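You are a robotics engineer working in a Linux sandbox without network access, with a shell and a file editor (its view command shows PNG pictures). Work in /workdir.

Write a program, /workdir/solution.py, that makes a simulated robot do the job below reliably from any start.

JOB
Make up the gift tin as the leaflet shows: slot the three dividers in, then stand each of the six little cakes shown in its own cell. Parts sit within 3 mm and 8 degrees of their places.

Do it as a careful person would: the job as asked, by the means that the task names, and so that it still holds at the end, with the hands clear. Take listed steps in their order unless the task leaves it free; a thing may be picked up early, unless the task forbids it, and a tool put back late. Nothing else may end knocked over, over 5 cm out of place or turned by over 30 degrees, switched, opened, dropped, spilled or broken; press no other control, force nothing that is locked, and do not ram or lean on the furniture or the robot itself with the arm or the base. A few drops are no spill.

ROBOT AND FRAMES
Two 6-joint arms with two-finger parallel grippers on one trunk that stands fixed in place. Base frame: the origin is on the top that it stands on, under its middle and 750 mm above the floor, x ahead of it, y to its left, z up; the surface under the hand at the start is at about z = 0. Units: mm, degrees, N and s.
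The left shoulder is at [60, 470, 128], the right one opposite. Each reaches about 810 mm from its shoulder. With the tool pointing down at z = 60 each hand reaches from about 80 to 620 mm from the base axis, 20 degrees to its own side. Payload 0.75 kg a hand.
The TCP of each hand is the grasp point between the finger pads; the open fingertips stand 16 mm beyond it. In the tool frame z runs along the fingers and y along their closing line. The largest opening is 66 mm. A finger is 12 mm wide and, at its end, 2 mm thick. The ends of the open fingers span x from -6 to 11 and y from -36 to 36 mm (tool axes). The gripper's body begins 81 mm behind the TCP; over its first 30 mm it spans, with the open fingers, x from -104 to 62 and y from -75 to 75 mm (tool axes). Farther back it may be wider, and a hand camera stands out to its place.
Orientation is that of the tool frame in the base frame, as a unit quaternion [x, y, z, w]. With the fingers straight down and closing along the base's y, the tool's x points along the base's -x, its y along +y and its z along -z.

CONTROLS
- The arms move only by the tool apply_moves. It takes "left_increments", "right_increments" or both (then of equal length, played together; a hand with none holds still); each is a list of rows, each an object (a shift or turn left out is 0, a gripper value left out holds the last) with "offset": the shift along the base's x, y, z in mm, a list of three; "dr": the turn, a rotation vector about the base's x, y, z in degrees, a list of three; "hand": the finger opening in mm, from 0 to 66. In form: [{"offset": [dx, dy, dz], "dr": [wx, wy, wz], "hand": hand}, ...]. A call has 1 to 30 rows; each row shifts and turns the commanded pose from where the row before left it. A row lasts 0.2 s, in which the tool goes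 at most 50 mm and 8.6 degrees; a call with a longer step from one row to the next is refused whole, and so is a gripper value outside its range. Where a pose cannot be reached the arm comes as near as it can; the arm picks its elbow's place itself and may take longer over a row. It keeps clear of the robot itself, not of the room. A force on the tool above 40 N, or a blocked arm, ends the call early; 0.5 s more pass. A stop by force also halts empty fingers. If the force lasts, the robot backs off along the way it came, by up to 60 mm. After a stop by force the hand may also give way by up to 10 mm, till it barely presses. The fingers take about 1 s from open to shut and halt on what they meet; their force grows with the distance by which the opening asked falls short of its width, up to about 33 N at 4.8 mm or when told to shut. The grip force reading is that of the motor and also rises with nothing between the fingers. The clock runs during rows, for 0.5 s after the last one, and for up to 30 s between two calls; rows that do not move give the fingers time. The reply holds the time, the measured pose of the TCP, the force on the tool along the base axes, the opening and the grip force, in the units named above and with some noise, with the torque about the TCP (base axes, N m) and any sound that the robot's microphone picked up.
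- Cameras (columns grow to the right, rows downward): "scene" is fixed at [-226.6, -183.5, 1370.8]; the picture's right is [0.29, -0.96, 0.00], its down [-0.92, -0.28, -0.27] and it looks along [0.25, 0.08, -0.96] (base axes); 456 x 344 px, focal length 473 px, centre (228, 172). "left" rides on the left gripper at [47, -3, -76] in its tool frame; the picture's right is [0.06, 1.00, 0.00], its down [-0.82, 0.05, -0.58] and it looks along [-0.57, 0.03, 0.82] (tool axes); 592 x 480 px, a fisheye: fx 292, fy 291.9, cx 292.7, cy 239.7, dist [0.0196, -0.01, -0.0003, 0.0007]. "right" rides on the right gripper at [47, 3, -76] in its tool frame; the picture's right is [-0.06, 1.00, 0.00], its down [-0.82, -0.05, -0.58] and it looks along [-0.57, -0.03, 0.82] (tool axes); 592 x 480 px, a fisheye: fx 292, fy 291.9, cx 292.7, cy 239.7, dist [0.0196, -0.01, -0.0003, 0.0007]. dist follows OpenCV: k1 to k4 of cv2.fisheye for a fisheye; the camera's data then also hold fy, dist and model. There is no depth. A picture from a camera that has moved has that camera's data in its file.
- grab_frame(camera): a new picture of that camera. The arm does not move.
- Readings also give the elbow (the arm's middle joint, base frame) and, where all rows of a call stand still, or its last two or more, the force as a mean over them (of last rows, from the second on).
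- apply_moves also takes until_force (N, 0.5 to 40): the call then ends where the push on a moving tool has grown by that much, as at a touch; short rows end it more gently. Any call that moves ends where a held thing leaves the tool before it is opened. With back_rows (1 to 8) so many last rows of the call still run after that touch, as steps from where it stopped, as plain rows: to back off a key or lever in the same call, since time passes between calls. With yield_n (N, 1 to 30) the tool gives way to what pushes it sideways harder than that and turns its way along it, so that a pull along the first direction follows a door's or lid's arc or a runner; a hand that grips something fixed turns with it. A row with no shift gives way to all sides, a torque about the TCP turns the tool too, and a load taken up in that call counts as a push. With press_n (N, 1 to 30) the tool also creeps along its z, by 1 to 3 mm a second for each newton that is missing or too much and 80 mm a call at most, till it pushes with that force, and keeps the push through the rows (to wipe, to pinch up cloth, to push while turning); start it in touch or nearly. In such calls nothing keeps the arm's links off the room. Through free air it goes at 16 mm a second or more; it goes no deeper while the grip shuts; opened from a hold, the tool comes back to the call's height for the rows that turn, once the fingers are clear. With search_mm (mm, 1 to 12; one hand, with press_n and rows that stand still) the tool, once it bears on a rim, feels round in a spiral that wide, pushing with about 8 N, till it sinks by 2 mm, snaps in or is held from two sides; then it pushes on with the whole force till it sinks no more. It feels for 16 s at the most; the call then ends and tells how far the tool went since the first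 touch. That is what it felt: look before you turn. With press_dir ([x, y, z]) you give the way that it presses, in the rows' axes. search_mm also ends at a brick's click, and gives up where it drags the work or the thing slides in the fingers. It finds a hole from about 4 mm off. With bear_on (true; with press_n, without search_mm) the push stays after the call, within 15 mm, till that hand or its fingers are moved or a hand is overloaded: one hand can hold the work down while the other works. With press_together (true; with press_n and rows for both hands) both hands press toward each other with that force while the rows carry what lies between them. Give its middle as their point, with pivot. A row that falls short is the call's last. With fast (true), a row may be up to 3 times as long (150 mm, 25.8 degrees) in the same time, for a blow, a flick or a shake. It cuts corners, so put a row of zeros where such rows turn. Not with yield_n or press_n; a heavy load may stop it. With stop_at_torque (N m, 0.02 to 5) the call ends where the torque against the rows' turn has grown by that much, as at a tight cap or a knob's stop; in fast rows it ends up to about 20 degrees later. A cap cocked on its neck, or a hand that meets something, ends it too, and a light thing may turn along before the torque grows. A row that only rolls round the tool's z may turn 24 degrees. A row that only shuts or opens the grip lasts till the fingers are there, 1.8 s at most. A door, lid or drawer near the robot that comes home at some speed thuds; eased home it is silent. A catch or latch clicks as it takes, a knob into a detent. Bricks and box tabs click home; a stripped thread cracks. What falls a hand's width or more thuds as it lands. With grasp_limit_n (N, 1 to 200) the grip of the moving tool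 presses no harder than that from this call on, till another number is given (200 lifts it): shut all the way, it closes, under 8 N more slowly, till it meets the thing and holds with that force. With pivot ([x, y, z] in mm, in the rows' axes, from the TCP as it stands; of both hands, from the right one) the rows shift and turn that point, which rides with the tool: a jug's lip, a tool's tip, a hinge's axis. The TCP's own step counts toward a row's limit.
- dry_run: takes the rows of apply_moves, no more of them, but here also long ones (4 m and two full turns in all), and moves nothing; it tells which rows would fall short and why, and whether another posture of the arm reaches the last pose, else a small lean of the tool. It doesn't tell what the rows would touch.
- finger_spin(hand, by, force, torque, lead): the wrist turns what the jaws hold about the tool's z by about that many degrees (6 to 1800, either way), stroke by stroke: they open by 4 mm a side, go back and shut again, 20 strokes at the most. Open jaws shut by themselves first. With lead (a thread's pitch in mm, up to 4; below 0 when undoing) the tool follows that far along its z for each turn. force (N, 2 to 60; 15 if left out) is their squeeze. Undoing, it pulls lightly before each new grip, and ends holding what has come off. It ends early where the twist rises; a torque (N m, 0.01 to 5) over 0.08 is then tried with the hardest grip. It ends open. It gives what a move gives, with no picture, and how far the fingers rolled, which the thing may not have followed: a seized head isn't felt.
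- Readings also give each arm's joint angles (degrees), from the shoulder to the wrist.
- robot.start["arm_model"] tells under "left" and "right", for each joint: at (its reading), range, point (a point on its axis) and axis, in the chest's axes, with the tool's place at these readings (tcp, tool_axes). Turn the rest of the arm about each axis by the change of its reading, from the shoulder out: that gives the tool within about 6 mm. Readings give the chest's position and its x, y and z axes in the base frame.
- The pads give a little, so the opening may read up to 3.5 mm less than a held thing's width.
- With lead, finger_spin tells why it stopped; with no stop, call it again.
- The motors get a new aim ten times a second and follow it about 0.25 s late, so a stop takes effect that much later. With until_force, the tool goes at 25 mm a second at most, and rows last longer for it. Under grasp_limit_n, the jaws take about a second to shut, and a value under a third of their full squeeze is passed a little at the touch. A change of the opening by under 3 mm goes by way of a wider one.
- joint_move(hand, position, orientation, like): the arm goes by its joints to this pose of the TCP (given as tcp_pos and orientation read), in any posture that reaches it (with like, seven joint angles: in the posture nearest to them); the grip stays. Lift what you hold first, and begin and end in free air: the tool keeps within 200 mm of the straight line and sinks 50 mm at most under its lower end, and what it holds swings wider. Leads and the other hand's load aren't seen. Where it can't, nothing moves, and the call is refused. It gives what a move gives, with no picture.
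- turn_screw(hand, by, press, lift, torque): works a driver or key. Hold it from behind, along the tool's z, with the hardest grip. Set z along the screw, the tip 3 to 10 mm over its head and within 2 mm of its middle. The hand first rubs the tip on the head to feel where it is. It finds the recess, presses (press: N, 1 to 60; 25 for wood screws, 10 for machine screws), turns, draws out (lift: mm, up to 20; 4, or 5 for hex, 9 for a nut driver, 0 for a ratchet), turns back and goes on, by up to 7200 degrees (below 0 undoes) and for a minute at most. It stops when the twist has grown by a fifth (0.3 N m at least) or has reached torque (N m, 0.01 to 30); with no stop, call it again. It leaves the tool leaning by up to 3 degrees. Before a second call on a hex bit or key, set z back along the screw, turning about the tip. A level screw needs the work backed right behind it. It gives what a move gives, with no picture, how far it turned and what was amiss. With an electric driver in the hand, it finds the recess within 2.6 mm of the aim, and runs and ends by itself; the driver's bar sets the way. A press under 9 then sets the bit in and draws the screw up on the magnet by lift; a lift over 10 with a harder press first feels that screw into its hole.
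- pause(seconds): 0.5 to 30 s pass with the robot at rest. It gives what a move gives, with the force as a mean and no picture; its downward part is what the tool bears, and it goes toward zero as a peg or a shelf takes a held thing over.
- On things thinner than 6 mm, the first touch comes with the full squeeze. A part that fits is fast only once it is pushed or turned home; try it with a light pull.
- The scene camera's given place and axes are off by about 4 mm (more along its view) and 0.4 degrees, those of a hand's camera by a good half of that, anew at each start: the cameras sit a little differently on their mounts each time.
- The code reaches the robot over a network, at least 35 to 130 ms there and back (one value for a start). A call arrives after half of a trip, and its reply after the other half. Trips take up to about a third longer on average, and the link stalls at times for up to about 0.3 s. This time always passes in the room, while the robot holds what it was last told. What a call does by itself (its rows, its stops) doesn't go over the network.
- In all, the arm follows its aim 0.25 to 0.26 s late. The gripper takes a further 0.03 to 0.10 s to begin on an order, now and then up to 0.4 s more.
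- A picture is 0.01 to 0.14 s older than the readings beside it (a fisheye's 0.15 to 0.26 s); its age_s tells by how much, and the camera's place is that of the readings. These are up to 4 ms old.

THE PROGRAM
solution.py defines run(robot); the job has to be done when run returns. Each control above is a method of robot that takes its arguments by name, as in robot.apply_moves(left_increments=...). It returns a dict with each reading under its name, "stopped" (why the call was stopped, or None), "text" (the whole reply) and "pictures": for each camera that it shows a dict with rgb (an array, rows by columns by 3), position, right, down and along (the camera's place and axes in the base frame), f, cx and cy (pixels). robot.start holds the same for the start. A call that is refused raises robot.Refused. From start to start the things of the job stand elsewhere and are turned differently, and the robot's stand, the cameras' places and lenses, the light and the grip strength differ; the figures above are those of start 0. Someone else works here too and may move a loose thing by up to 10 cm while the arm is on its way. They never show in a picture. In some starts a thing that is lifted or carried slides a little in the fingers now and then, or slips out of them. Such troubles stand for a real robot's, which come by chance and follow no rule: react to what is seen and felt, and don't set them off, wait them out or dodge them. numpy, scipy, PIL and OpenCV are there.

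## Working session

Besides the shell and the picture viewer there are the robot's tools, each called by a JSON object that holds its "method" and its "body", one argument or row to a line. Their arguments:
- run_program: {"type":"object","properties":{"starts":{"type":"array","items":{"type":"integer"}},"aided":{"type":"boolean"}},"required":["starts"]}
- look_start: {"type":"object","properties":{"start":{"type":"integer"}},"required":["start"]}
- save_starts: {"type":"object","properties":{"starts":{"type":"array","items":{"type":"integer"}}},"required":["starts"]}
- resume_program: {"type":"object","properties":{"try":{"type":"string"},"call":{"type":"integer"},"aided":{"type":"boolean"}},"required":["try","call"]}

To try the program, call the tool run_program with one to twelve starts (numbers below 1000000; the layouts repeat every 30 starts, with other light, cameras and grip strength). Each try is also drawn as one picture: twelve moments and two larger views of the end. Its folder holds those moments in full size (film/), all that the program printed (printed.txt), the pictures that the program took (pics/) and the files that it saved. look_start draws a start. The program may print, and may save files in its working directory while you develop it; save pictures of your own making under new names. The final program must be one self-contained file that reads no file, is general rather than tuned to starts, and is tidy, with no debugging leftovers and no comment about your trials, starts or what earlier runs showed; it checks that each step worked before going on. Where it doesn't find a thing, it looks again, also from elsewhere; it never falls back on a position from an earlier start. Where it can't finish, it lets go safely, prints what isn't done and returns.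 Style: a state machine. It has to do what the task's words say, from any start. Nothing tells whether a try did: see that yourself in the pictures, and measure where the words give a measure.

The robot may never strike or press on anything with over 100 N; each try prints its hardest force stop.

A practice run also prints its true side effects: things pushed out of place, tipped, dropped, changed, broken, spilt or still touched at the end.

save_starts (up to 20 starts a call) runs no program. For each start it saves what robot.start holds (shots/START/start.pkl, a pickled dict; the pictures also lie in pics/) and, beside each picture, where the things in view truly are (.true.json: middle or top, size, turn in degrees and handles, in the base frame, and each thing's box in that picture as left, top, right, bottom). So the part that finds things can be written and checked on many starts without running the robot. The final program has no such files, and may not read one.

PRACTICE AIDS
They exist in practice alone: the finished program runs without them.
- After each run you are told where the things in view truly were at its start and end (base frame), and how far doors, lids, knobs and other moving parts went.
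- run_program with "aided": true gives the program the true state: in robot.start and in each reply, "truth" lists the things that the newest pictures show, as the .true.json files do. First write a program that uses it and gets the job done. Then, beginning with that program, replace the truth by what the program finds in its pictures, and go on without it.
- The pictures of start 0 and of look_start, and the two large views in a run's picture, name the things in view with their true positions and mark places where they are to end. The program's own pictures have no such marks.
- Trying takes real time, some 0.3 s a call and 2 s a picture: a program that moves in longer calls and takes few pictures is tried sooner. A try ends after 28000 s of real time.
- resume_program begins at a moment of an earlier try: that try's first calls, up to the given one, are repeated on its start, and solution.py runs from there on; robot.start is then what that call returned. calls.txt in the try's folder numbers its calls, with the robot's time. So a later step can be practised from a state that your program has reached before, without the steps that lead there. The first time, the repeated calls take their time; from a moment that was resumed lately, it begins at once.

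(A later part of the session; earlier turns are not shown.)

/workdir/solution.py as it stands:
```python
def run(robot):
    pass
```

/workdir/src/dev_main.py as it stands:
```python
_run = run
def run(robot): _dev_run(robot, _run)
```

```bash
cd /workdir && wc -l src/*.py dev/*.py && cat dev/build.sh && cat src/10_geometry.py src/20_vision.py
```

```text
   167 src/10_geometry.py
   296 src/20_vision.py
   313 src/30_arm.py
    86 src/40_things.py
   260 src/45_parts.py
   176 src/50_scene.py
   162 src/60_moves.py
   375 src/70_job.py
    68 src/dev_head.py
     2 src/dev_main.py
    34 src/exp1.py
    12 src/exp2.py
    21 dev/a.py
    17 dev/an1.py
    14 dev/an2.py
    29 dev/an3.py
    17 dev/an4.py
    35 dev/base0.py
     8 dev/col.py
    25 dev/col2.py
    15 dev/f1.py
    55 dev/f2.py
    41 dev/ikfit.py
    19 dev/kin0.py
    32 dev/lagfit.py
   102 dev/lib.py
    16 dev/mont.py
   125 dev/old_cakes.py
    17 dev/oldviews.py
    23 dev/report.py
     7 dev/show.py
    66 dev/t1.py
    16 dev/t2.py
    13 dev/t_board.py
    36 dev/t_cake.py
    18 dev/t_cell.py
    46 dev/t_col.py
    18 dev/t_div.py
    24 dev/t_leaf.py
    15 dev/t_stand.py
    24 dev/t_tin.py
    96 dev/v0.py
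     5 dev/z.py
  2946 total
cd /workdir; cat src/[1-9]*.py src/dev_head.py src/dev_main.py > solution.py; python -c "import solution"
"""Make up the gift tin: slot the three dividers in, then stand the six cakes in their cells.

The arms' readings are off by millimetres and degrees, so all fine work is done by sight.
Each picture of a hand's camera is matched to the edges of the board and the tin; that tells
where the hand truly is and teaches the arm its own errors. The job itself is a state machine.
Units are mm and degrees throughout.
"""
import functools
import itertools
import math
from collections import Counter, namedtuple
from enum import Enum, auto

import cv2
import numpy as np
from scipy import linalg, ndimage
from scipy.spatial.transform import Rotation

# ---------------------------------------------------------------- geometry

X, Y, Z = np.eye(3)


def first(pair):
    return pair[0]


def cheapest(options, further):
    """Of (cost, option) pairs, the one that costs least with further(option) added, or (inf, None)."""
    best = math.inf, None
    for cost, option in sorted(options, key=first):
        if cost >= best[0]:
            break
        best = min(best, (cost + further(option), option), key=first)
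    return best


def turn(vector):
    """Rotation matrix of a rotation vector."""
    return cv2.Rodrigues(np.radians(np.asarray(vector, float)))[0]


def turn_vector(matrix):
    return Rotation.from_matrix(matrix).as_rotvec(degrees=True)


def unit(vectors):
    return vectors / (np.linalg.norm(vectors, axis=-1, keepdims=True) + 1e-12)


def angle_between(a, b):
    return np.degrees(np.arccos(np.clip(unit(a) @ unit(b), -1, 1)))


def heading(vector):
    return np.degrees(np.arctan2(vector[1], vector[0]))


def wrap(angle, period=360):
    return (angle + period / 2) % period - period / 2


def ramp(values, zero_at, one_at):
    return np.clip((values - zero_at) / (one_at - zero_at), 0, 1)


class Pose:
    """A frame: its origin p and its axes, the columns of R."""

    def __init__(self, p=(0, 0, 0), R=np.eye(3)):
        self.p = np.array(p, float)
        self.R = R

    def __matmul__(self, other):
        return Pose(self.p + self.R @ other.p, self.R @ other.R)

    def inverse(self):
        return Pose(-self.p @ self.R, self.R.T)

    def to_world(self, points):
        return np.asarray(points, float) @ self.R.T + self.p

    def to_local(self, points):
        return (np.asarray(points, float) - self.p) @ self.R

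    def shifted(self, shift):
        return Pose(self.p + shift, self.R)

    def nudged(self, step):
        """Shifted by step[:3] and turned about its origin by step[3:6]."""
        return Pose(self.p + step[:3], turn(step[3:6]) @ self.R)

    def moved(self, step):
        """The same, along and about its own axes."""
        return self @ Pose().nudged(step)

    def spun(self, angle):
        return self @ Pose(R=turn(Z * angle))

    def slid(self, step):
        """Moved in the level plane by (x, y, yaw)."""
        return Pose(self.p + (step[0], step[1], 0), turn(Z * step[2]) @ self.R)

    def step_from(self, other):
        return np.r_[self.p - other.p, turn_vector(self.R @ other.R.T)]

    @property
    def tilt(self):
        return angle_between(self.R[:, 2], Z)


def facing(place, direction):
    """The frame at place whose z has this direction and whose y is level."""
    return Pose(place, turn(Z * heading(direction)) @ turn(Y * angle_between(direction, Z)))


def pointing_down(place, yaw=0.0, lean=0.0):
    """Tool pose with the fingers down; a positive lean makes its camera look more steeply."""
    return Pose(place, turn(Z * yaw) @ turn(Y * (180 + lean)))


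class Solid(namedtuple("Solid", "pose half round", defaults=(False,))):
    """A box, or a cylinder about its z."""

    def distance(self, points):
        local = np.abs(self.pose.to_local(points))
        if self.round:
            local[..., 0], local[..., 1] = np.hypot(local[..., 0], local[..., 1]), 0
        beyond = local - self.half
        return np.linalg.norm(np.maximum(beyond, 0), axis=-1) + np.minimum(beyond.max(-1), 0)

    def hides(self, eye, points):
        start = self.pose.to_local(eye)
        way = self.pose.to_local(points) - start + 1e-9
        if self.round:  # as a box that faces the eye
            start, way = (vectors @ turn(Z * heading(start)) for vectors in (start, way))
        low, high = (-np.array(self.half) - start) / way, (self.half - start) / way
        enter, leave = np.minimum(low, high).max(-1), np.maximum(low, high).min(-1)
        return (enter < leave) & (enter > 0) & (enter < 1)

    def skin(self, spacing):
        """Points all over the box's faces."""
        grid = lattice(*(np.linspace(-half, half, int(2 * half / spacing) + 2) for half in self.half)).reshape(-1, 3)
        return self.pose.to_world(grid[np.isclose(np.abs(grid), self.half).any(1)])

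    def carried_by(self, pose):
        return self._replace(pose=pose @ self.pose)


def lattice(*axes):
    return np.stack(np.meshgrid(*axes, indexing="ij"), -1)


def hidden(solids, eye, points):
    return sum((solid.hides(eye, points) for solid in solids), np.zeros(points.shape[:-1])) > 0


def clearance(solids, points, enough=60.0):
    """Least distance between the solids and the points, counted up to enough."""
    middle = points.mean(0)
    radius = np.linalg.norm(points - middle, axis=1).max()
    for solid in solids:
        if math.dist(middle, solid.pose.p) - math.hypot(*solid.half) - radius < enough:
            enough = min(enough, solid.distance(points).min())
    return enough


# ---------------------------------------------------------------- pictures

BOARD_RGB = np.array([120.0, 155.0, 175.0])  # pictures are balanced so that the board has this colour


def chroma(rgb):
    """Log red/green, log blue/green and brightness."""
    rgb = rgb + 4
    return np.log(rgb[..., 0] / rgb[..., 1]), np.log(rgb[..., 2] / rgb[..., 1]), rgb.max(-1)


def is_board(rgb):
    r, b, v = chroma(rgb)
    return ramp(r, -0.08, -0.15) * ramp(r, -0.45, -0.38) * ramp(b, 0.02, 0.06) * ramp(v, 45, 65)


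def is_wood(rgb):
    r, b, v = chroma(rgb)
    return ramp(r, 0.04, 0.1) * ramp(b, -0.15, -0.25) * ramp(b, -0.75, -0.6) * ramp(v, 50, 80)


def is_tin(rgb):
    r, b, v = chroma(rgb)
    return ramp(r, 0, -0.08) * ramp(b, 0.08, 0.03) * ramp(b, -0.5, -0.4) * ramp(v, 135, 115)


def is_lining(rgb):
    r, b, v = chroma(rgb)
    return (ramp(r, -0.2, -0.13) * ramp(r, 0.12, 0.06) * ramp(b, -0.3, -0.22) * ramp(b, 0.04, -0.02)
            * ramp(v, 40, 60))


def is_gold(rgb):
    r, b, v = chroma(rgb)
    return (ramp(r, -0.2, -0.12) * ramp(r, 0.2, 0.14) * ramp(b, -0.17, -0.25) * ramp(b, -0.75, -0.65)
            * ramp(v, 25, 40))


def is_card(rgb):
    """The dividers' gold, where it cannot be taken for wood."""
    r, b, _ = chroma(rgb)
    return is_gold(rgb) * ramp(b + 2 * r, -0.17, -0.23)


def is_paper(rgb):
    r, b, v = chroma(rgb)
    return (ramp(r, -0.16, -0.11) * ramp(r, 0.06, 0.02) * ramp(b, -0.2, -0.13) * ramp(b, 0.09, 0.05)
            * ramp(v, 80, 110))


def is_cup(rgb):
    r, b, v = chroma(rgb)
    return np.maximum(ramp(v, 60, 45), ramp(v, 130, 100) * ramp(r + b, -0.12, -0.07) * ramp(r, -0.02, 0.04))


def brighter(inside, outside):
    return ramp(outside.sum(-1) / (inside.sum(-1) + 10), 1.15, 1.4)


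def greener(inside, outside):
    return ramp(sum(chroma(outside)[:2]) - sum(chroma(inside)[:2]), 0.04, 0.1)


def board_top_edge(inside, outside):
    return is_board(inside) * is_wood(outside)


def board_foot_edge(inside, outside):
    r, b, _ = chroma(inside)
    return ramp(r, 0.05, -0.05) * ramp(b, -0.25, -0.1) * is_wood(outside)


def tin_outer_edge(inside, outside):
    return is_tin(inside) * is_board(outside) * np.maximum(brighter(inside, outside), greener(inside, outside))


def tin_inner_edge(inside, outside):
    return is_tin(inside) * is_lining(outside) * np.maximum(brighter(inside, outside), greener(inside, outside))


def gold_edge(inside, outside):
    (r, b, _), (outer_r, outer_b, _) = chroma(inside), chroma(outside)
    golden = ramp(r, -0.24, -0.17) * ramp(r, 0.2, 0.14) * ramp(b + 2 * r, -0.1, -0.18) * ramp(b, -0.04, -0.12)
    return np.maximum(golden * ramp(r - b - outer_r + outer_b, 0.1, 0.18), is_card(inside) * is_wood(outside) * (1 - is_card(outside)))


def paper_edge(inside, outside):
    return is_paper(inside) * is_wood(outside)


def stand_edge(inside, outside):
    (r, b, _), (outer_r, outer_b, _) = chroma(inside), chroma(outside)
    return ramp(r, -0.16, -0.11) * ramp(r - b, 0.12, 0.06) * ramp(outer_r - outer_b, 0.08, 0.14)


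def finger_edge(inside, outside):
    return ramp(inside.max(-1), 130, 100) * brighter(inside, outside)


def disc(size):
    return cv2.getStructuringElement(cv2.MORPH_ELLIPSE, (size, size))


def balance(colours, gain):
    """Gains that give the board its known colour. A camera keeps its tint, but not its exposure."""
    if gain is None:
        r, b, v = chroma(colours)
        blueness = np.where((v > 95) & (r < -0.03) & (b > -0.06) & (r + b < 0.04), b - r, -1)
        board = blueness >= np.sort(blueness)[-300] - 0.05
        return BOARD_RGB / np.median(colours[board], 0)
    board = is_board(colours * gain) > 0.5
    return gain * BOARD_RGB[1] / np.percentile(colours[board, 1] * gain[1], 60) if board.sum() > 1000 else gain


def camera_pose(picture):
    axes = np.array([picture["right"], picture["down"], picture["along"]], float).T
    return Pose(picture["position"], Rotation.from_matrix(axes).as_matrix())


class View:
    """A colour-balanced picture with its camera."""

    def __init__(self, picture, gain=None):
        self.focal = np.array([picture["f"], picture.get("fy", picture["f"])])
        self.centre = np.array([picture["cx"], picture["cy"]])
        self.fisheye = picture.get("dist")
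        self.camera = camera_pose(picture)
        rgb = np.asarray(picture["rgb"], np.float32)
        self.gain = balance(cv2.blur(rgb, (5, 5))[::2, ::2].reshape(-1, 3), gain)
        self.rgb = rgb * self.gain.astype(np.float32)
        self.smooth = cv2.GaussianBlur(self.rgb, (0, 0), 0.8)
        self.usable = np.zeros(rgb.shape[:2], np.uint8)
        self.usable[3:-3, 3:-3] = 1
        self.screens = []  # the other arm, where it was when the picture was taken

    def distort(self, angle):
        return 1 + np.polyval(np.r_[self.fisheye[::-1], 0], angle ** 2)

    def pixels(self, points):
        """Where points given in the camera's own frame appear."""
        if self.fisheye is None:
            return points[..., :2] / np.maximum(points[..., 2:], 1) * self.focal + self.centre
        radius = np.linalg.norm(points[..., :2], axis=-1, keepdims=True) + 1e-9
        angle = np.arctan2(radius, points[..., 2:])
        return points[..., :2] * (angle * self.distort(angle) / radius) * self.focal + self.centre

    def project(self, points):
        return self.pixels(self.camera.to_local(points))

    def rays(self, pixels):
        flat = (np.asarray(pixels, float) - self.centre) / self.focal
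        depth = np.ones_like(flat[..., :1])
        if self.fisheye is not None:
            angle = seen = np.linalg.norm(flat, axis=-1, keepdims=True)
            for _ in range(4):
                angle = seen / self.distort(angle)
            flat, depth = unit(flat) * np.sin(angle), np.cos(angle)
        return unit(np.concatenate([flat, depth], -1)) @ self.camera.R.T

    def at_height(self, pixels, height):
        rays = self.rays(pixels)
        return self.camera.p + rays * (height - self.camera.p[2]) / np.minimum(rays[..., 2:], -1e-3)

    def sample(self, pixels, image=None):
        image = self.rgb if image is None else image
        grid = np.clip(pixels, -50, 5000).astype(np.float32).reshape(len(pixels), -1, 2)
        return cv2.remap(image, grid, None, cv2.INTER_LINEAR).reshape(pixels.shape[:-1] + image.shape[2:])

    def shows(self, pixels):
        return self.sample(pixels, self.usable) > 0

    def sees(self, points, screens):
        return self.shows(self.project(points)) & ~hidden(self.screens + screens, self.camera.p, points)

    def sighting(self, outline, place, screens=()):
        """Of a thing whose pose in the world is place(x)."""
        return Sighting(self, outline, lambda x: self.camera.inverse() @ place(x), screens)

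    def find_pattern(self, patches, middle, reach, yaws, step=4.0):
        """The level pose near middle at which patches (evidence, centre, half) hold most evidence."""
        extent = reach + max(np.abs(centre).max() + max(half) for _, centre, half in patches)
        ticks = np.arange(-extent, extent + step, step)
        flat = lattice(ticks, ticks, [0])[:, :, 0]
        allowed = np.linalg.norm(flat, axis=-1) < reach
        found = []
        for yaw in yaws:
            frame = Pose(middle, turn(Z * yaw))
            pixels = self.project(frame.to_world(flat))
            score = 0
            for evidence, centre, half in patches:
                mean = ndimage.uniform_filter(self.sample(pixels, evidence * self.usable), np.array(half) // step * 2 + 1)
                score = score + np.roll(mean, np.round(np.divide(centre, -step)).astype(int), (0, 1))[allowed]
            found.append((score.max(), Pose(frame.to_world(flat[allowed][score.argmax()]) * (1, 1, 0), frame.R)))
        return max(found, key=first)

    def find_edges(self, pixels, normals, reach, test, gap):
        """Offset along each normal to the likeliest edge that passes test, and the trust in it."""
        steps = np.arange(-reach - gap - 2, reach + gap + 3)
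        along = normals[:, None, None, ::-1] * (-1, 1) * np.array([-1.5, 0, 1.5])[:, None]
        lines = pixels[:, None] + normals[:, None] * steps[:, None]
        profile = ndimage.gaussian_filter1d(self.sample(lines[:, :, None] + along).mean(2), 0.7, axis=1)
        at = np.arange(gap + 2, len(steps) - gap - 2)
        inside, outside = profile[:, at - gap], profile[:, at + gap]
        change, gradient = unit(outside - inside), np.gradient(profile, axis=1)
        before, slope, after = ((gradient[:, at + k] * change).sum(2) for k in (-1, 0, 1))
        trust = test(inside, outside) * (slope >= before) * (slope > after) * ramp(slope, 2, 7)
        trust = trust * self.shows(lines[:, at])
        score = trust * np.sqrt(np.abs(slope)) * np.exp(-(steps[at] / reach) ** 2)
        best = np.arange(len(pixels)), score.argmax(1)
        fraction = 0.5 * (before - after)[best] / np.minimum((before - 2 * slope + after)[best], -1e-6)
        return steps[at][best[1]] + np.clip(fraction, -0.5, 0.5), trust[best]


class Edge(namedtuple("Edge", "points along outward test gap", defaults=(3,))):
    """Points on a thing's outline, with the colour test for its two sides."""

    def where(self, keep):
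        return self._replace(points=self.points[keep], along=self.along[keep], outward=self.outward[keep])


def straight_edges(lines, test, spacing, **options):
    """An Edge through all the given (start, end, outward) lines."""
    parts = []
    for start, end, outward in lines:
        way = np.subtract(end, start)
        count = max(2, int(np.linalg.norm(way) / spacing))
        parts.append([np.linspace(start, end, count), np.tile(unit(way), (count, 1)), np.tile(outward, (count, 1))])
    return Edge(*(np.vstack(column) for column in zip(*parts)), test, **options)


# outline(eye) lists a thing's edges as seen from eye, place(x) is its pose in the camera's frame
# for parameters x, and screens are the solids that may hide it.
Sighting = namedtuple("Sighting", "view outline place screens", defaults=((),))


class Match(namedtuple("Match", "x information pull stiffness found sought")):
    """Fitted parameters, what the pictures told of them, and the edge points found and sought in each."""

    def about(self, block):
        """Information and pull on some of the parameters, allowing for the doubt in the others."""
        rest = np.setdiff1d(np.arange(len(self.x)), block)
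        share = np.linalg.solve((self.information + self.stiffness)[rest][:, rest], self.information[rest][:, block]).T
        return (self.information[block] - share @ self.information[rest])[:, block], self.pull[block] - share @ self.pull[rest]

    @property
    def share(self):
        return self.found.sum() / max(self.sought.sum(), 10)


def match_edges(sightings, prior, reaches):
    """Fit parameters, believed to be zero with covariance prior, to edges sought ever more narrowly."""
    x = np.zeros(len(prior))
    stiffness = np.linalg.inv(prior)

    def misses(guess):
        return [((sighting.view.pixels(sighting.place(guess).to_world(seen[:, :3])) - seen[:, 3:5]) * seen[:, 5:7]).sum(1)
                for sighting, seen in zip(sightings, measured)]

    for reach in reaches:
        measured = [measure_edges(sighting, x, reach) for sighting in sightings]
        noise = max(0.5, reach / 6)
        trust = np.concatenate([seen[:, 7] for seen in measured])
        for _ in range(3):
            miss = np.concatenate(misses(x))
            slopes = np.array([np.concatenate(misses(x + 1e-3 * step)) - miss for step in np.eye(len(x))]) / 1e-3
            weighted = slopes * trust / (6 * (noise ** 2 + miss ** 2))
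            information = weighted @ slopes.T
            pull = information @ x - weighted @ miss
            x = np.linalg.solve(information + stiffness, pull)
    found = [((seen[:, 7] > 0.3) & (np.abs(miss) < 1.3)).sum() for seen, miss in zip(measured, misses(x))]
    return Match(x, information, pull, stiffness, np.array(found), np.array([len(seen) for seen in measured]))


def measure_edges(sighting, x, reach):
    """One row for each edge point in view: the point, where it was found, the normal there and the trust."""
    view, pose = sighting.view, sighting.place(x)
    rows = [np.zeros((0, 8))]
    for edge in sighting.outline(pose.inverse().p):
        if len(edge.points):
            points = pose.to_world(edge.points)
            edge = edge.where(view.shows(view.pixels(points))
                              & ~hidden([*view.screens, *sighting.screens], view.camera.p, view.camera.to_world(points)))
        if len(edge.points):
            pixels, ahead, out = (view.pixels(pose.to_world(edge.points + 0.1 * step))
                                  for step in (0, edge.along, edge.outward))
            normals = unit(ahead - pixels)[:, ::-1] * (-1, 1)
            normals *= np.sign(((out - pixels) * normals).sum(1, keepdims=True))
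            offset, trust = view.find_edges(pixels, normals, reach, edge.test, edge.gap)
            rows.append(np.c_[edge.points, pixels + normals * offset[:, None], normals, trust])
    return np.vstack(rows)


def spread(*sigmas):
    return np.diag(np.square(np.array(sigmas, float)))
```

```bash
cd /workdir && cat src/30_arm.py src/40_things.py
```

```text
# ---------------------------------------------------------------- the arms

OPEN = 66.0
TIP = np.array([3.1, 0.0, 16.0])  # middle between the fingertips, tool frame

# Corners of one finger in the tool frame; y counts from the face of its tip.
FINGER_BLADE = np.array([(8, 0, 16), (8, 2, 16), (-1.8, 0, 16), (-1.8, 2, 16),
                         (20, 6, -42), (20, 27, -42), (-23, 6, -42), (-23, 27, -42)])
FINGER_ROOT = np.array([(x, y, z) for x, z in ((28, -40), (34, -52), (-23, -42), (-31, -68), (10, -80))
                        for y in (6, 29)])
FINGER_LINES = [((8.7, 3.5, 12.4), (14.82, 16.82, -18.2), (1, 0.5, 1)),
                ((6, -0.1, 16), (0, -0.1, 16), (0, -1, 0)),
                ((-3.46, 0.33, 11.4), (-17.73, 4.32, -27.7), (0, -1, 0))]

# Finger rail, small camera, large camera and wrist.
HAND = [Solid(Pose(centre), half) for centre, half in (((0, 0, -96), (34, 75, 15)), ((47, 0, -86), (15, 16, 14)),
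                                                       ((-75, 0, -121), (36, 25, 26)), ((0, 0, -170), (36, 36, 60)))]
FOREARM = Solid(Pose((0, 0, 150)), (32, 32, 175))
HAND_SKIN, FOREARM_SKIN = np.vstack([solid.skin(18) for solid in HAND]), FOREARM.skin(35)


class Trouble(Exception):
    """A step did not work."""


class TinMoved(Trouble):
    pass


def on_finger(points, opening, side):
    return (np.asarray(points, float) + Y * opening / 2) * (1, side, 1)


def finger_skin(opening):
    blade = np.linspace(FINGER_BLADE[:4], FINGER_BLADE[4:], 15)
    outside = (blade[:, 1] + blade[:, 3]) / 2
    finger = np.vstack([blade.reshape(-1, 3), outside, FINGER_ROOT])
    return np.vstack([on_finger(finger, opening, side) for side in (-1, 1)])


class Linkage:
    """Kinematics of one arm: waist, shoulder, elbow, forearm roll, wrist bend, wrist roll."""

    def __init__(self, model, chest):
        points = np.array(model["point"], float)
        self.sense = np.sign(model["axis"][0][2])
        self.shoulder = points[1] + chest
        upper_arm = points[3] - points[1]
        self.upper = np.linalg.norm(upper_arm)
        self.fore = np.linalg.norm(points[5] - points[3])
        self.hand = np.linalg.norm(model["tcp"] - points[5])
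        outward = turn(Z * self.sense * model["at"][0])[:, 0]
        self.kink = np.degrees(np.arctan2(upper_arm @ outward, upper_arm[2])) - model["at"][1]
        self.limits = np.delete(np.array(model["range"], float), 2, 0) + (6, -6)
        self.limits[2, 0] = self.kink + 17  # short of a stretched elbow
        self.limits[4, 0] = 14  # short of a straight wrist

    def chain(self, q):
        """Points on the six joints, their axes, and the tool's pose."""
        waist = turn(Z * self.sense * q[0])
        elbow = self.shoulder + waist @ turn(Y * (q[1] + self.kink))[:, 2] * self.upper
        forearm = waist @ turn(Y * (q[1] + q[2])) @ turn(Z * self.sense * q[3])
        wrist = elbow + forearm[:, 2] * self.fore
        tool = forearm @ turn(Y * q[4]) @ turn(Z * self.sense * q[5])
        points = np.array([self.shoulder, self.shoulder, elbow, wrist, wrist, wrist])
        axes = np.array([self.sense * Z, waist[:, 1], waist[:, 1], self.sense * forearm[:, 2], forearm[:, 1],
                         self.sense * tool[:, 2]])
        return points, axes, Pose(wrist + tool[:, 2] * self.hand, tool)

    def tool(self, q):
        return self.chain(q)[2]

    def jacobian(self, q):
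        points, axes, tool = self.chain(q)
        return np.c_[np.radians(np.cross(axes, tool.p - points)), axes].T

    def droop(self, q):
        """How far the hand's weight pulls each joint off its command."""
        points, axes, tool = self.chain(q)
        levers = (axes * np.cross(tool.to_world((-10, 0, -125)) - points, Z)).sum(1)
        return levers * (0, 0.0024, 0.0012, 0.01, 0.011, 0)

    def joints(self, pose):
        wrist = pose.p - self.hand * pose.R[:, 2] - self.shoulder
        span = np.linalg.norm(wrist)

        def corner(near, far):
            return np.degrees(np.arccos(np.clip((near ** 2 + span ** 2 - far ** 2) / (2 * near * span), -1, 1)))

        shoulder = angle_between(wrist, Z) - corner(self.upper, self.fore) - self.kink
        forearm = angle_between(wrist, Z) + corner(self.fore, self.upper)
        rest = (turn(Z * heading(wrist)) @ turn(Y * forearm)).T @ pose.R
        return np.array([self.sense * heading(wrist), shoulder, forearm - shoulder, self.sense * heading(rest[:, 2]),
                         angle_between(rest[:, 2], Z), self.sense * heading((-rest[2, 0], rest[2, 1]))])

    def margin(self, q):
        """Degrees left to the nearest joint limit."""
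        return min((q - self.limits[:, 0]).min(), (self.limits[:, 1] - q).min())


class Calibration:
    """Gaussian process over the joint angles for the true tool pose less the one that is read."""

    JOINT_OFFSET = np.array([1.5, 1.2, 1.5, 3.5, 3.5, 5.0]) ** 2
    JOINT_WAVE = 0.35 ** 2
    CONSTANT = np.array([7, 7, 1, 0.15, 0.15, 0.6]) ** 2
    REGIONAL = np.array([1.2, 1.2, 1.0, 0.2, 0.2, 0.2]) ** 2
    LOCAL = np.array([0.35, 0.35, 0.3, 0.08, 0.08, 0.08]) ** 2

    def __init__(self, linkage):
        self.linkage = linkage
        self.joints, self.jacobians = np.zeros((0, 6)), np.zeros((0, 6, 6))
        self.information, self.pulls = [], []
        self.weights, self.precision = np.zeros(0), np.zeros((0, 0))

    def kernel(self, q, jacobian, others, jacobians):
        apart = (others - q) ** 2
        by_joint = self.JOINT_OFFSET + self.JOINT_WAVE * np.exp(-apart / (2 * 45 ** 2))
        distance = apart @ np.array([1, 1, 0.4, 0.2, 0.2, 0.05])[:, None]
        direct = (self.CONSTANT + self.REGIONAL * np.exp(-distance / (2 * 20 ** 2))
                  + self.LOCAL * np.exp(-np.sqrt(distance) / 2))
        blocks = (jacobian * by_joint[:, None]) @ jacobians.transpose(0, 2, 1) + direct[:, None] * np.eye(6)
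        return blocks.transpose(1, 0, 2).reshape(6, -1)

    def error(self, q):
        return self.kernel(q, self.linkage.jacobian(q), self.joints, self.jacobians) @ self.weights

    def doubt(self, q):
        jacobian = self.linkage.jacobian(q)
        shared = self.kernel(q, jacobian, self.joints, self.jacobians)
        return (self.kernel(q, jacobian, q[None], jacobian[None]) - shared @ self.precision @ shared.T
                + np.diag(self.LOCAL))

    def learn(self, q, information, pull):
        self.joints = np.r_[self.joints, [q]]
        self.jacobians = np.r_[self.jacobians, [self.linkage.jacobian(q)]]
        self.information.append(information)
        self.pulls.append(pull)
        gram = np.vstack([self.kernel(*seen, self.joints, self.jacobians) for seen in zip(self.joints, self.jacobians)])
        gram += np.diag(np.tile(self.LOCAL / 6, len(self.joints)))
        information = linalg.block_diag(*self.information)
        solved = np.linalg.solve(np.eye(len(gram)) + information @ gram, np.c_[np.concatenate(self.pulls), information])
        self.weights, self.precision = solved[:, 0], solved[:, 1:]


class Lag:
    """Kalman filter for how far each joint rests behind its command: an offset, plus or minus friction."""

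    FRICTION = np.array([0.33, 0.63, 0.46, 0.11, 0.09, 0.28])

    def __init__(self):
        self.state = np.r_[np.zeros(6), self.FRICTION]
        self.covariance = spread(*np.ones(6), *self.FRICTION / 8)

    def expected(self, direction):
        return self.state[:6] + self.state[6:] * direction

    def learn(self, travel, lag, jacobian):
        drift = 0.015 + 0.015 * np.abs(travel).max()
        self.covariance += spread(*np.full(6, drift), *self.FRICTION * drift / 40)
        moved, strain = np.abs(travel) > 0.13, lag - self.state[:6]
        stuck = ~moved & (np.abs(strain) > self.state[6:] - 0.05)
        direction, telling = np.sign(np.where(moved, travel, strain)), moved | stuck
        rows = np.c_[np.eye(6), np.diag(direction)][telling]
        inverse = np.linalg.inv(jacobian)[telling]
        noise = 0.24 ** 2 * inverse @ inverse.T + 0.06 ** 2 * np.eye(len(rows))
        gain = self.covariance @ rows.T @ np.linalg.inv(rows @ self.covariance @ rows.T + noise)
        self.state += gain @ ((lag + 0.05 * stuck * direction)[telling] - rows @ self.state)
        self.state[6:] = np.clip(self.state[6:], 0.6 * self.FRICTION, 1.5 * self.FRICTION)
        self.covariance -= gain @ rows @ self.covariance


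class Arm:
    """One arm with its gripper and camera. Poses are true ones, not readings."""

    def __init__(self, robot, side, readings):
        self.robot, self.side, self.readings = robot, side, readings
        self.linkage = Linkage(robot.start["arm_model"][side], np.array(robot.start["chest position"]))
        self.calibration = Calibration(self.linkage)
        self.home = pointing_down(self.linkage.shoulder * (1, 0.93, 0) + (230, 0, 180))
        self.mount = self.reading.inverse() @ camera_pose(robot.start["pictures"][side])
        self.gain = None
        self.last_view = None
        self.held = self.grip = None  # the part in the fingers, and the tool's pose in that part's frame
        self.restart()

    def restart(self):
        self.lag = Lag()
        self.command = self.linkage.tool(self.joints + self.linkage.droop(self.joints))

    @property
    def joints(self):
        """The joint readings, sharpened by the less coarsely rounded reading of the tool."""
        q = np.delete(self.readings[self.side + "_joint angles"], 2)
        tool = Pose(self.readings[self.side + "_tcp_pos"],
                    Rotation.from_quat(self.readings[self.side + "_orientation"]).as_matrix())
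        jacobian = self.linkage.jacobian(q)
        miss = tool.step_from(self.linkage.tool(q))
        return q + np.linalg.solve(jacobian.T @ jacobian + 2 * np.eye(6), jacobian.T @ miss)

    @property
    def reading(self):
        return self.linkage.tool(self.joints)

    @property
    def opening(self):
        return max(self.readings[self.side + "_gripper_width"], 0)

    @property
    def pose(self):
        return self.pose_at(self.joints)

    @property
    def load(self):
        """The pose of the held part."""
        return self.pose @ self.grip.inverse()

    def pose_at(self, q):
        return self.linkage.tool(q).nudged(self.calibration.error(q))

    def solve(self, pose):
        """Joint readings at which the tool truly has this pose."""
        q = self.linkage.joints(pose)
        for _ in range(2):
            q = self.linkage.joints(pose.nudged(-self.calibration.error(q)))
        return q

    def forearm(self, q):
        elbow, wrist = self.linkage.chain(q)[0][2:4]
        return facing(elbow, wrist - elbow)

    def solids(self):
        fingers = [Solid(Pose((0, 0, z)), (x, self.opening / 2 + y, half))
                   for z, half, x, y in ((6, 10, 11, 10), (-17, 13, 18, 22), (-56, 26, 34, 30))]
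        tool = self.pose
        return [solid.carried_by(tool) for solid in fingers + HAND] + [FOREARM.carried_by(self.forearm(self.joints))]

    def send(self, rows, **options):
        reply = self.robot.apply_moves(**{self.side + "_increments": rows}, **options)
        self.readings.update(reply)
        if reply["stopped"]:
            self.restart()
            raise Trouble(f"the {self.side} arm stopped: {reply['stopped']}")

    def follow(self, path, touching=False):
        """Go through joint postures, one a row, commanding each joint ahead by its lag."""
        path = np.array([self.joints, *path])
        rows, direction = [], np.zeros(6)
        for k, q in enumerate(path[1:], 1):
            travel = path[min(k + 2, len(path) - 1)] - path[max(k - 3, 0)]
            direction = np.where(np.abs(travel) > 0.04, np.sign(travel), direction)
            target = self.linkage.tool(q + self.linkage.droop(q) + self.lag.expected(direction))
            step = target.step_from(self.command)
            parts = int(max(np.linalg.norm(step[:3]) / 48, np.linalg.norm(step[3:]) / 8.4)) + 1
            rows += [{"offset": (step[:3] / parts).tolist(), "dr": (step[3:] / parts).tolist()}] * parts
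            self.command = target
        rows.append({"offset": [0, 0, 0]})
        for start in range(0, len(rows), 30):
            self.send(rows[start:start + 30])
        if not touching:
            q = self.joints
            travel = np.ptp(path, axis=0) * direction if len(path) > 5 else q - path[0]
            self.lag.learn(travel, self.linkage.joints(self.command) - self.linkage.droop(q) - q, self.linkage.jacobian(q))

    def line(self, goal, pace=10.0, touching=False):
        """Straight move at so many mm a row."""
        start = self.pose
        step = goal.step_from(start)
        count = int(max(np.linalg.norm(step[:3]), 3 * np.linalg.norm(step[3:])) / pace) + 1
        path = [self.solve(start.nudged(step * (k + 1) / count)) for k in range(count)]
        if min(map(self.linkage.margin, path)) < min(-5, self.linkage.margin(self.joints) - 1):
            raise Trouble(f"out of the {self.side} arm's reach")
        self.follow(path, touching)

    def settle(self, goal, tolerance=0.8, pace=10.0):
        """Go to a pose, and again as long as the sticking joints leave the tool beside it."""
        for _ in range(8):
            self.line(goal, pace)
            if np.linalg.norm(goal.step_from(self.pose) * (1, 1, 0.5, 0.5, 0.5, 1)) < tolerance:
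                return
            tolerance *= 1.1

    def set_fingers(self, opening, force=200):
        self.send([{"hand": float(min(opening, OPEN))}, {"offset": [0, 0, 0]}], grasp_limit_n=force)

    def photograph(self):
        view = View(self.robot.grab_frame(camera=self.side)["pictures"][self.side], self.gain)
        view.camera = self.pose @ self.mount
        self.last_view = view
        return view

    def mask_gripper(self, view):
        rows, columns = np.indices(view.usable.shape)
        view.usable[np.hypot(columns - view.centre[0], rows - view.centre[1]) > 1.02 * view.focal[0]] = 0
        view.usable[-40:] = 0
        for part, side in itertools.product((FINGER_BLADE, FINGER_ROOT), (-1, 1)):
            corners = view.pixels(self.mount.to_local(on_finger(part, self.opening, side)))
            outline = cv2.convexHull(corners.round().astype(np.int32))
            cv2.fillConvexPoly(view.usable, outline, 0)
            cv2.polylines(view.usable, [outline], True, 0, 7)

    def find_mount(self, view):
        """Learn from the fingers' outline how the camera sits on the gripper."""
        lines = [(on_finger(start, self.opening, side), on_finger(end, self.opening, side), on_finger(out, 0, side))
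                 for start, end, out in FINGER_LINES for side in (-1, 1)]
        edges = [straight_edges(lines, finger_edge, 1.5)]
        match = match_edges([Sighting(view, lambda eye: edges, lambda x: self.mount.nudged(x).inverse())],
                            spread(2, 2, 3, 0.15, 0.15, 0.15), (20, 10, 5, 3))
        if match.share > 0.6:
            self.mount = self.mount.nudged(match.x)
        return match.share > 0.6


# ---------------------------------------------------------------- the things

BOARD_HALF, BOARD_TOP = (130.0, 320.0), 8.0
TIN_RIM_HALF, TIN_FOOT_HALF, TIN_INNER_HALF = (62.1, 91.6), (60.8, 90.3), (58.9, 88.4)
TIN_FLOOR, TIN_RIM = 13.0, 36.0  # heights over the table
CELL = 59.0


def rectangle(half, height, test, spacing, facing=1, **options):
    a, b = half
    lines = [((side * a, 4 - b, height), (side * a, b - 4, height), facing * side * X) for side in (-1, 1)]
    lines += [((4 - a, side * b, height), (a - 4, side * b, height), facing * side * Y) for side in (-1, 1)]
    return straight_edges(lines, test, spacing, **options)


def faces(edge, eye):
    """How squarely the eye sees the wall at each point of a level edge; below 0 it is behind it."""
    sight = eye - edge.points
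    return (sight * edge.outward).sum(1) / np.maximum(sight[:, 2], 1)


BOARD_EDGES = (rectangle(np.subtract(BOARD_HALF, 0.5), BOARD_TOP, board_top_edge, 8),
               rectangle(np.add(BOARD_HALF, 0.4), 0, board_foot_edge, 8))
TIN_EDGES = (rectangle(TIN_RIM_HALF, TIN_RIM - 0.15, tin_outer_edge, 3, gap=2),
             rectangle(TIN_FOOT_HALF, BOARD_TOP, tin_outer_edge, 3),
             rectangle(TIN_INNER_HALF, TIN_RIM, tin_inner_edge, 3, -1, gap=2),
             rectangle(TIN_INNER_HALF, TIN_FLOOR, tin_inner_edge, 3, -1))


def board_outline(eye):
    top, foot = BOARD_EDGES
    return [top.where(faces(top, eye) < 0), foot.where(faces(foot, eye) > 0)]


def tin_outline(eye):
    """A wall seen at a grazing angle mirrors what lies beside it, and then only its rim shows."""
    def off_guides(edge):
        x, y = np.abs(edge.points[:, :2].T)
        return (x > 8) & (np.abs(y - CELL / 2) > 8)

    rim, foot, lip, floor = TIN_EDGES
    return [rim.where(faces(rim, eye) < 0.12), foot.where(faces(foot, eye) > 0.3),
            lip.where((faces(lip, eye) < 0.25) & off_guides(lip)),
            floor.where((faces(floor, eye) > 0.25) & off_guides(floor))]


def ring(radius, height, count=24):
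    angles = np.linspace(0, 2 * np.pi, count, endpoint=False)
    return np.c_[radius * np.cos(angles), radius * np.sin(angles), np.full(count, height)]


def stand_outline(eye):
    """The two upright sides of the round foot of the camera's stand."""
    aside = np.degrees(np.arccos(min(STAND_RADIUS / math.hypot(*eye[:2]), 1)))
    sides = [turn(Z * (heading(eye) + angle))[:, 0] for angle in (-aside, aside)]
    return [straight_edges([(side * STAND_RADIUS + Z * 8, side * STAND_RADIUS + Z * 36, side) for side in sides], stand_edge, 2)]


STAND_RADIUS = 50.0
STAND = [Solid(Pose(), (radius, radius, height), True) for radius, height in ((STAND_RADIUS, 40), (32, 103))]
STAND.append(Solid(Pose(), (36, 36, 58)))
STAND.append(Solid(Pose((-105, 0, 390), turn(Y * -20)), (22, 22, 320), True))
ARM_BASE = [Solid(Pose(), (radius, radius, height), True) for radius, height in ((110, 20), (65, 160))]
# The table, a shelf above it, and walls that may stand right beside the arms' bases.
ROOM = ([Solid(Pose(Z * z), (1500, 1500, 100)) for z in (-100, 660)]
        + [Solid(Pose(Y * y), (1500, 100, 1500)) for y in (-690, 690)])
BOARD = Solid(Pose(), (*BOARD_HALF, BOARD_TOP))
TIN_BASE = Solid(Pose(), (*TIN_FOOT_HALF, TIN_FLOOR - 1))
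TIN_WALLS = ([Solid(Pose(X * x), (1.8, TIN_RIM_HALF[1], TIN_RIM)) for x in (-60.7, 60.7)]
             + [Solid(Pose(Y * y), (TIN_RIM_HALF[0], 1.8, TIN_RIM)) for y in (-90.2, 90.2)]
             + [Solid(Pose((x, y, 0)), (3, 5, TIN_RIM)) for x in (-56, 56) for y in (-CELL / 2, CELL / 2)]
             + [Solid(Pose(Y * y), (5, 3, TIN_RIM)) for y in (-85.5, 85.5)])

# Places in the tin, in the leaflet's order: the long divider, the short ones, the far row, the near row.
LONG_SLOT = Pose(Z * 25, turn(Z * 90))
SHORT_SLOTS = [Pose((0, y, 25)) for y in (-CELL / 2, CELL / 2)]
CELLS = [Pose((x, y, 28)) for x in (CELL / 2, -CELL / 2) for y in (CELL, 0, -CELL)]

SHEET = Pose(Z * 6.3, turn(Y * -60))  # the leaflet's face, from the middle of its foot: x up the sheet, y to the left
SHEET_HALF = 210.0
SHEET_EDGES = straight_edges([(Y * -SHEET_HALF, Y * SHEET_HALF, -X)]
                             + [(side * SHEET_HALF, side * SHEET_HALF + X * 120, side) for side in (-Y, Y)], paper_edge, 4)
PANEL, PANEL_SCALE = SHEET @ Pose((64.2, -126, 0)), 0.75  # its picture of the tin from above
LEAFLET = [Solid(SHEET @ Pose((145, 0, -50.5)), (155, 225, 50)), Solid(Pose(X * 290), (100, 1500, 1000))]
```

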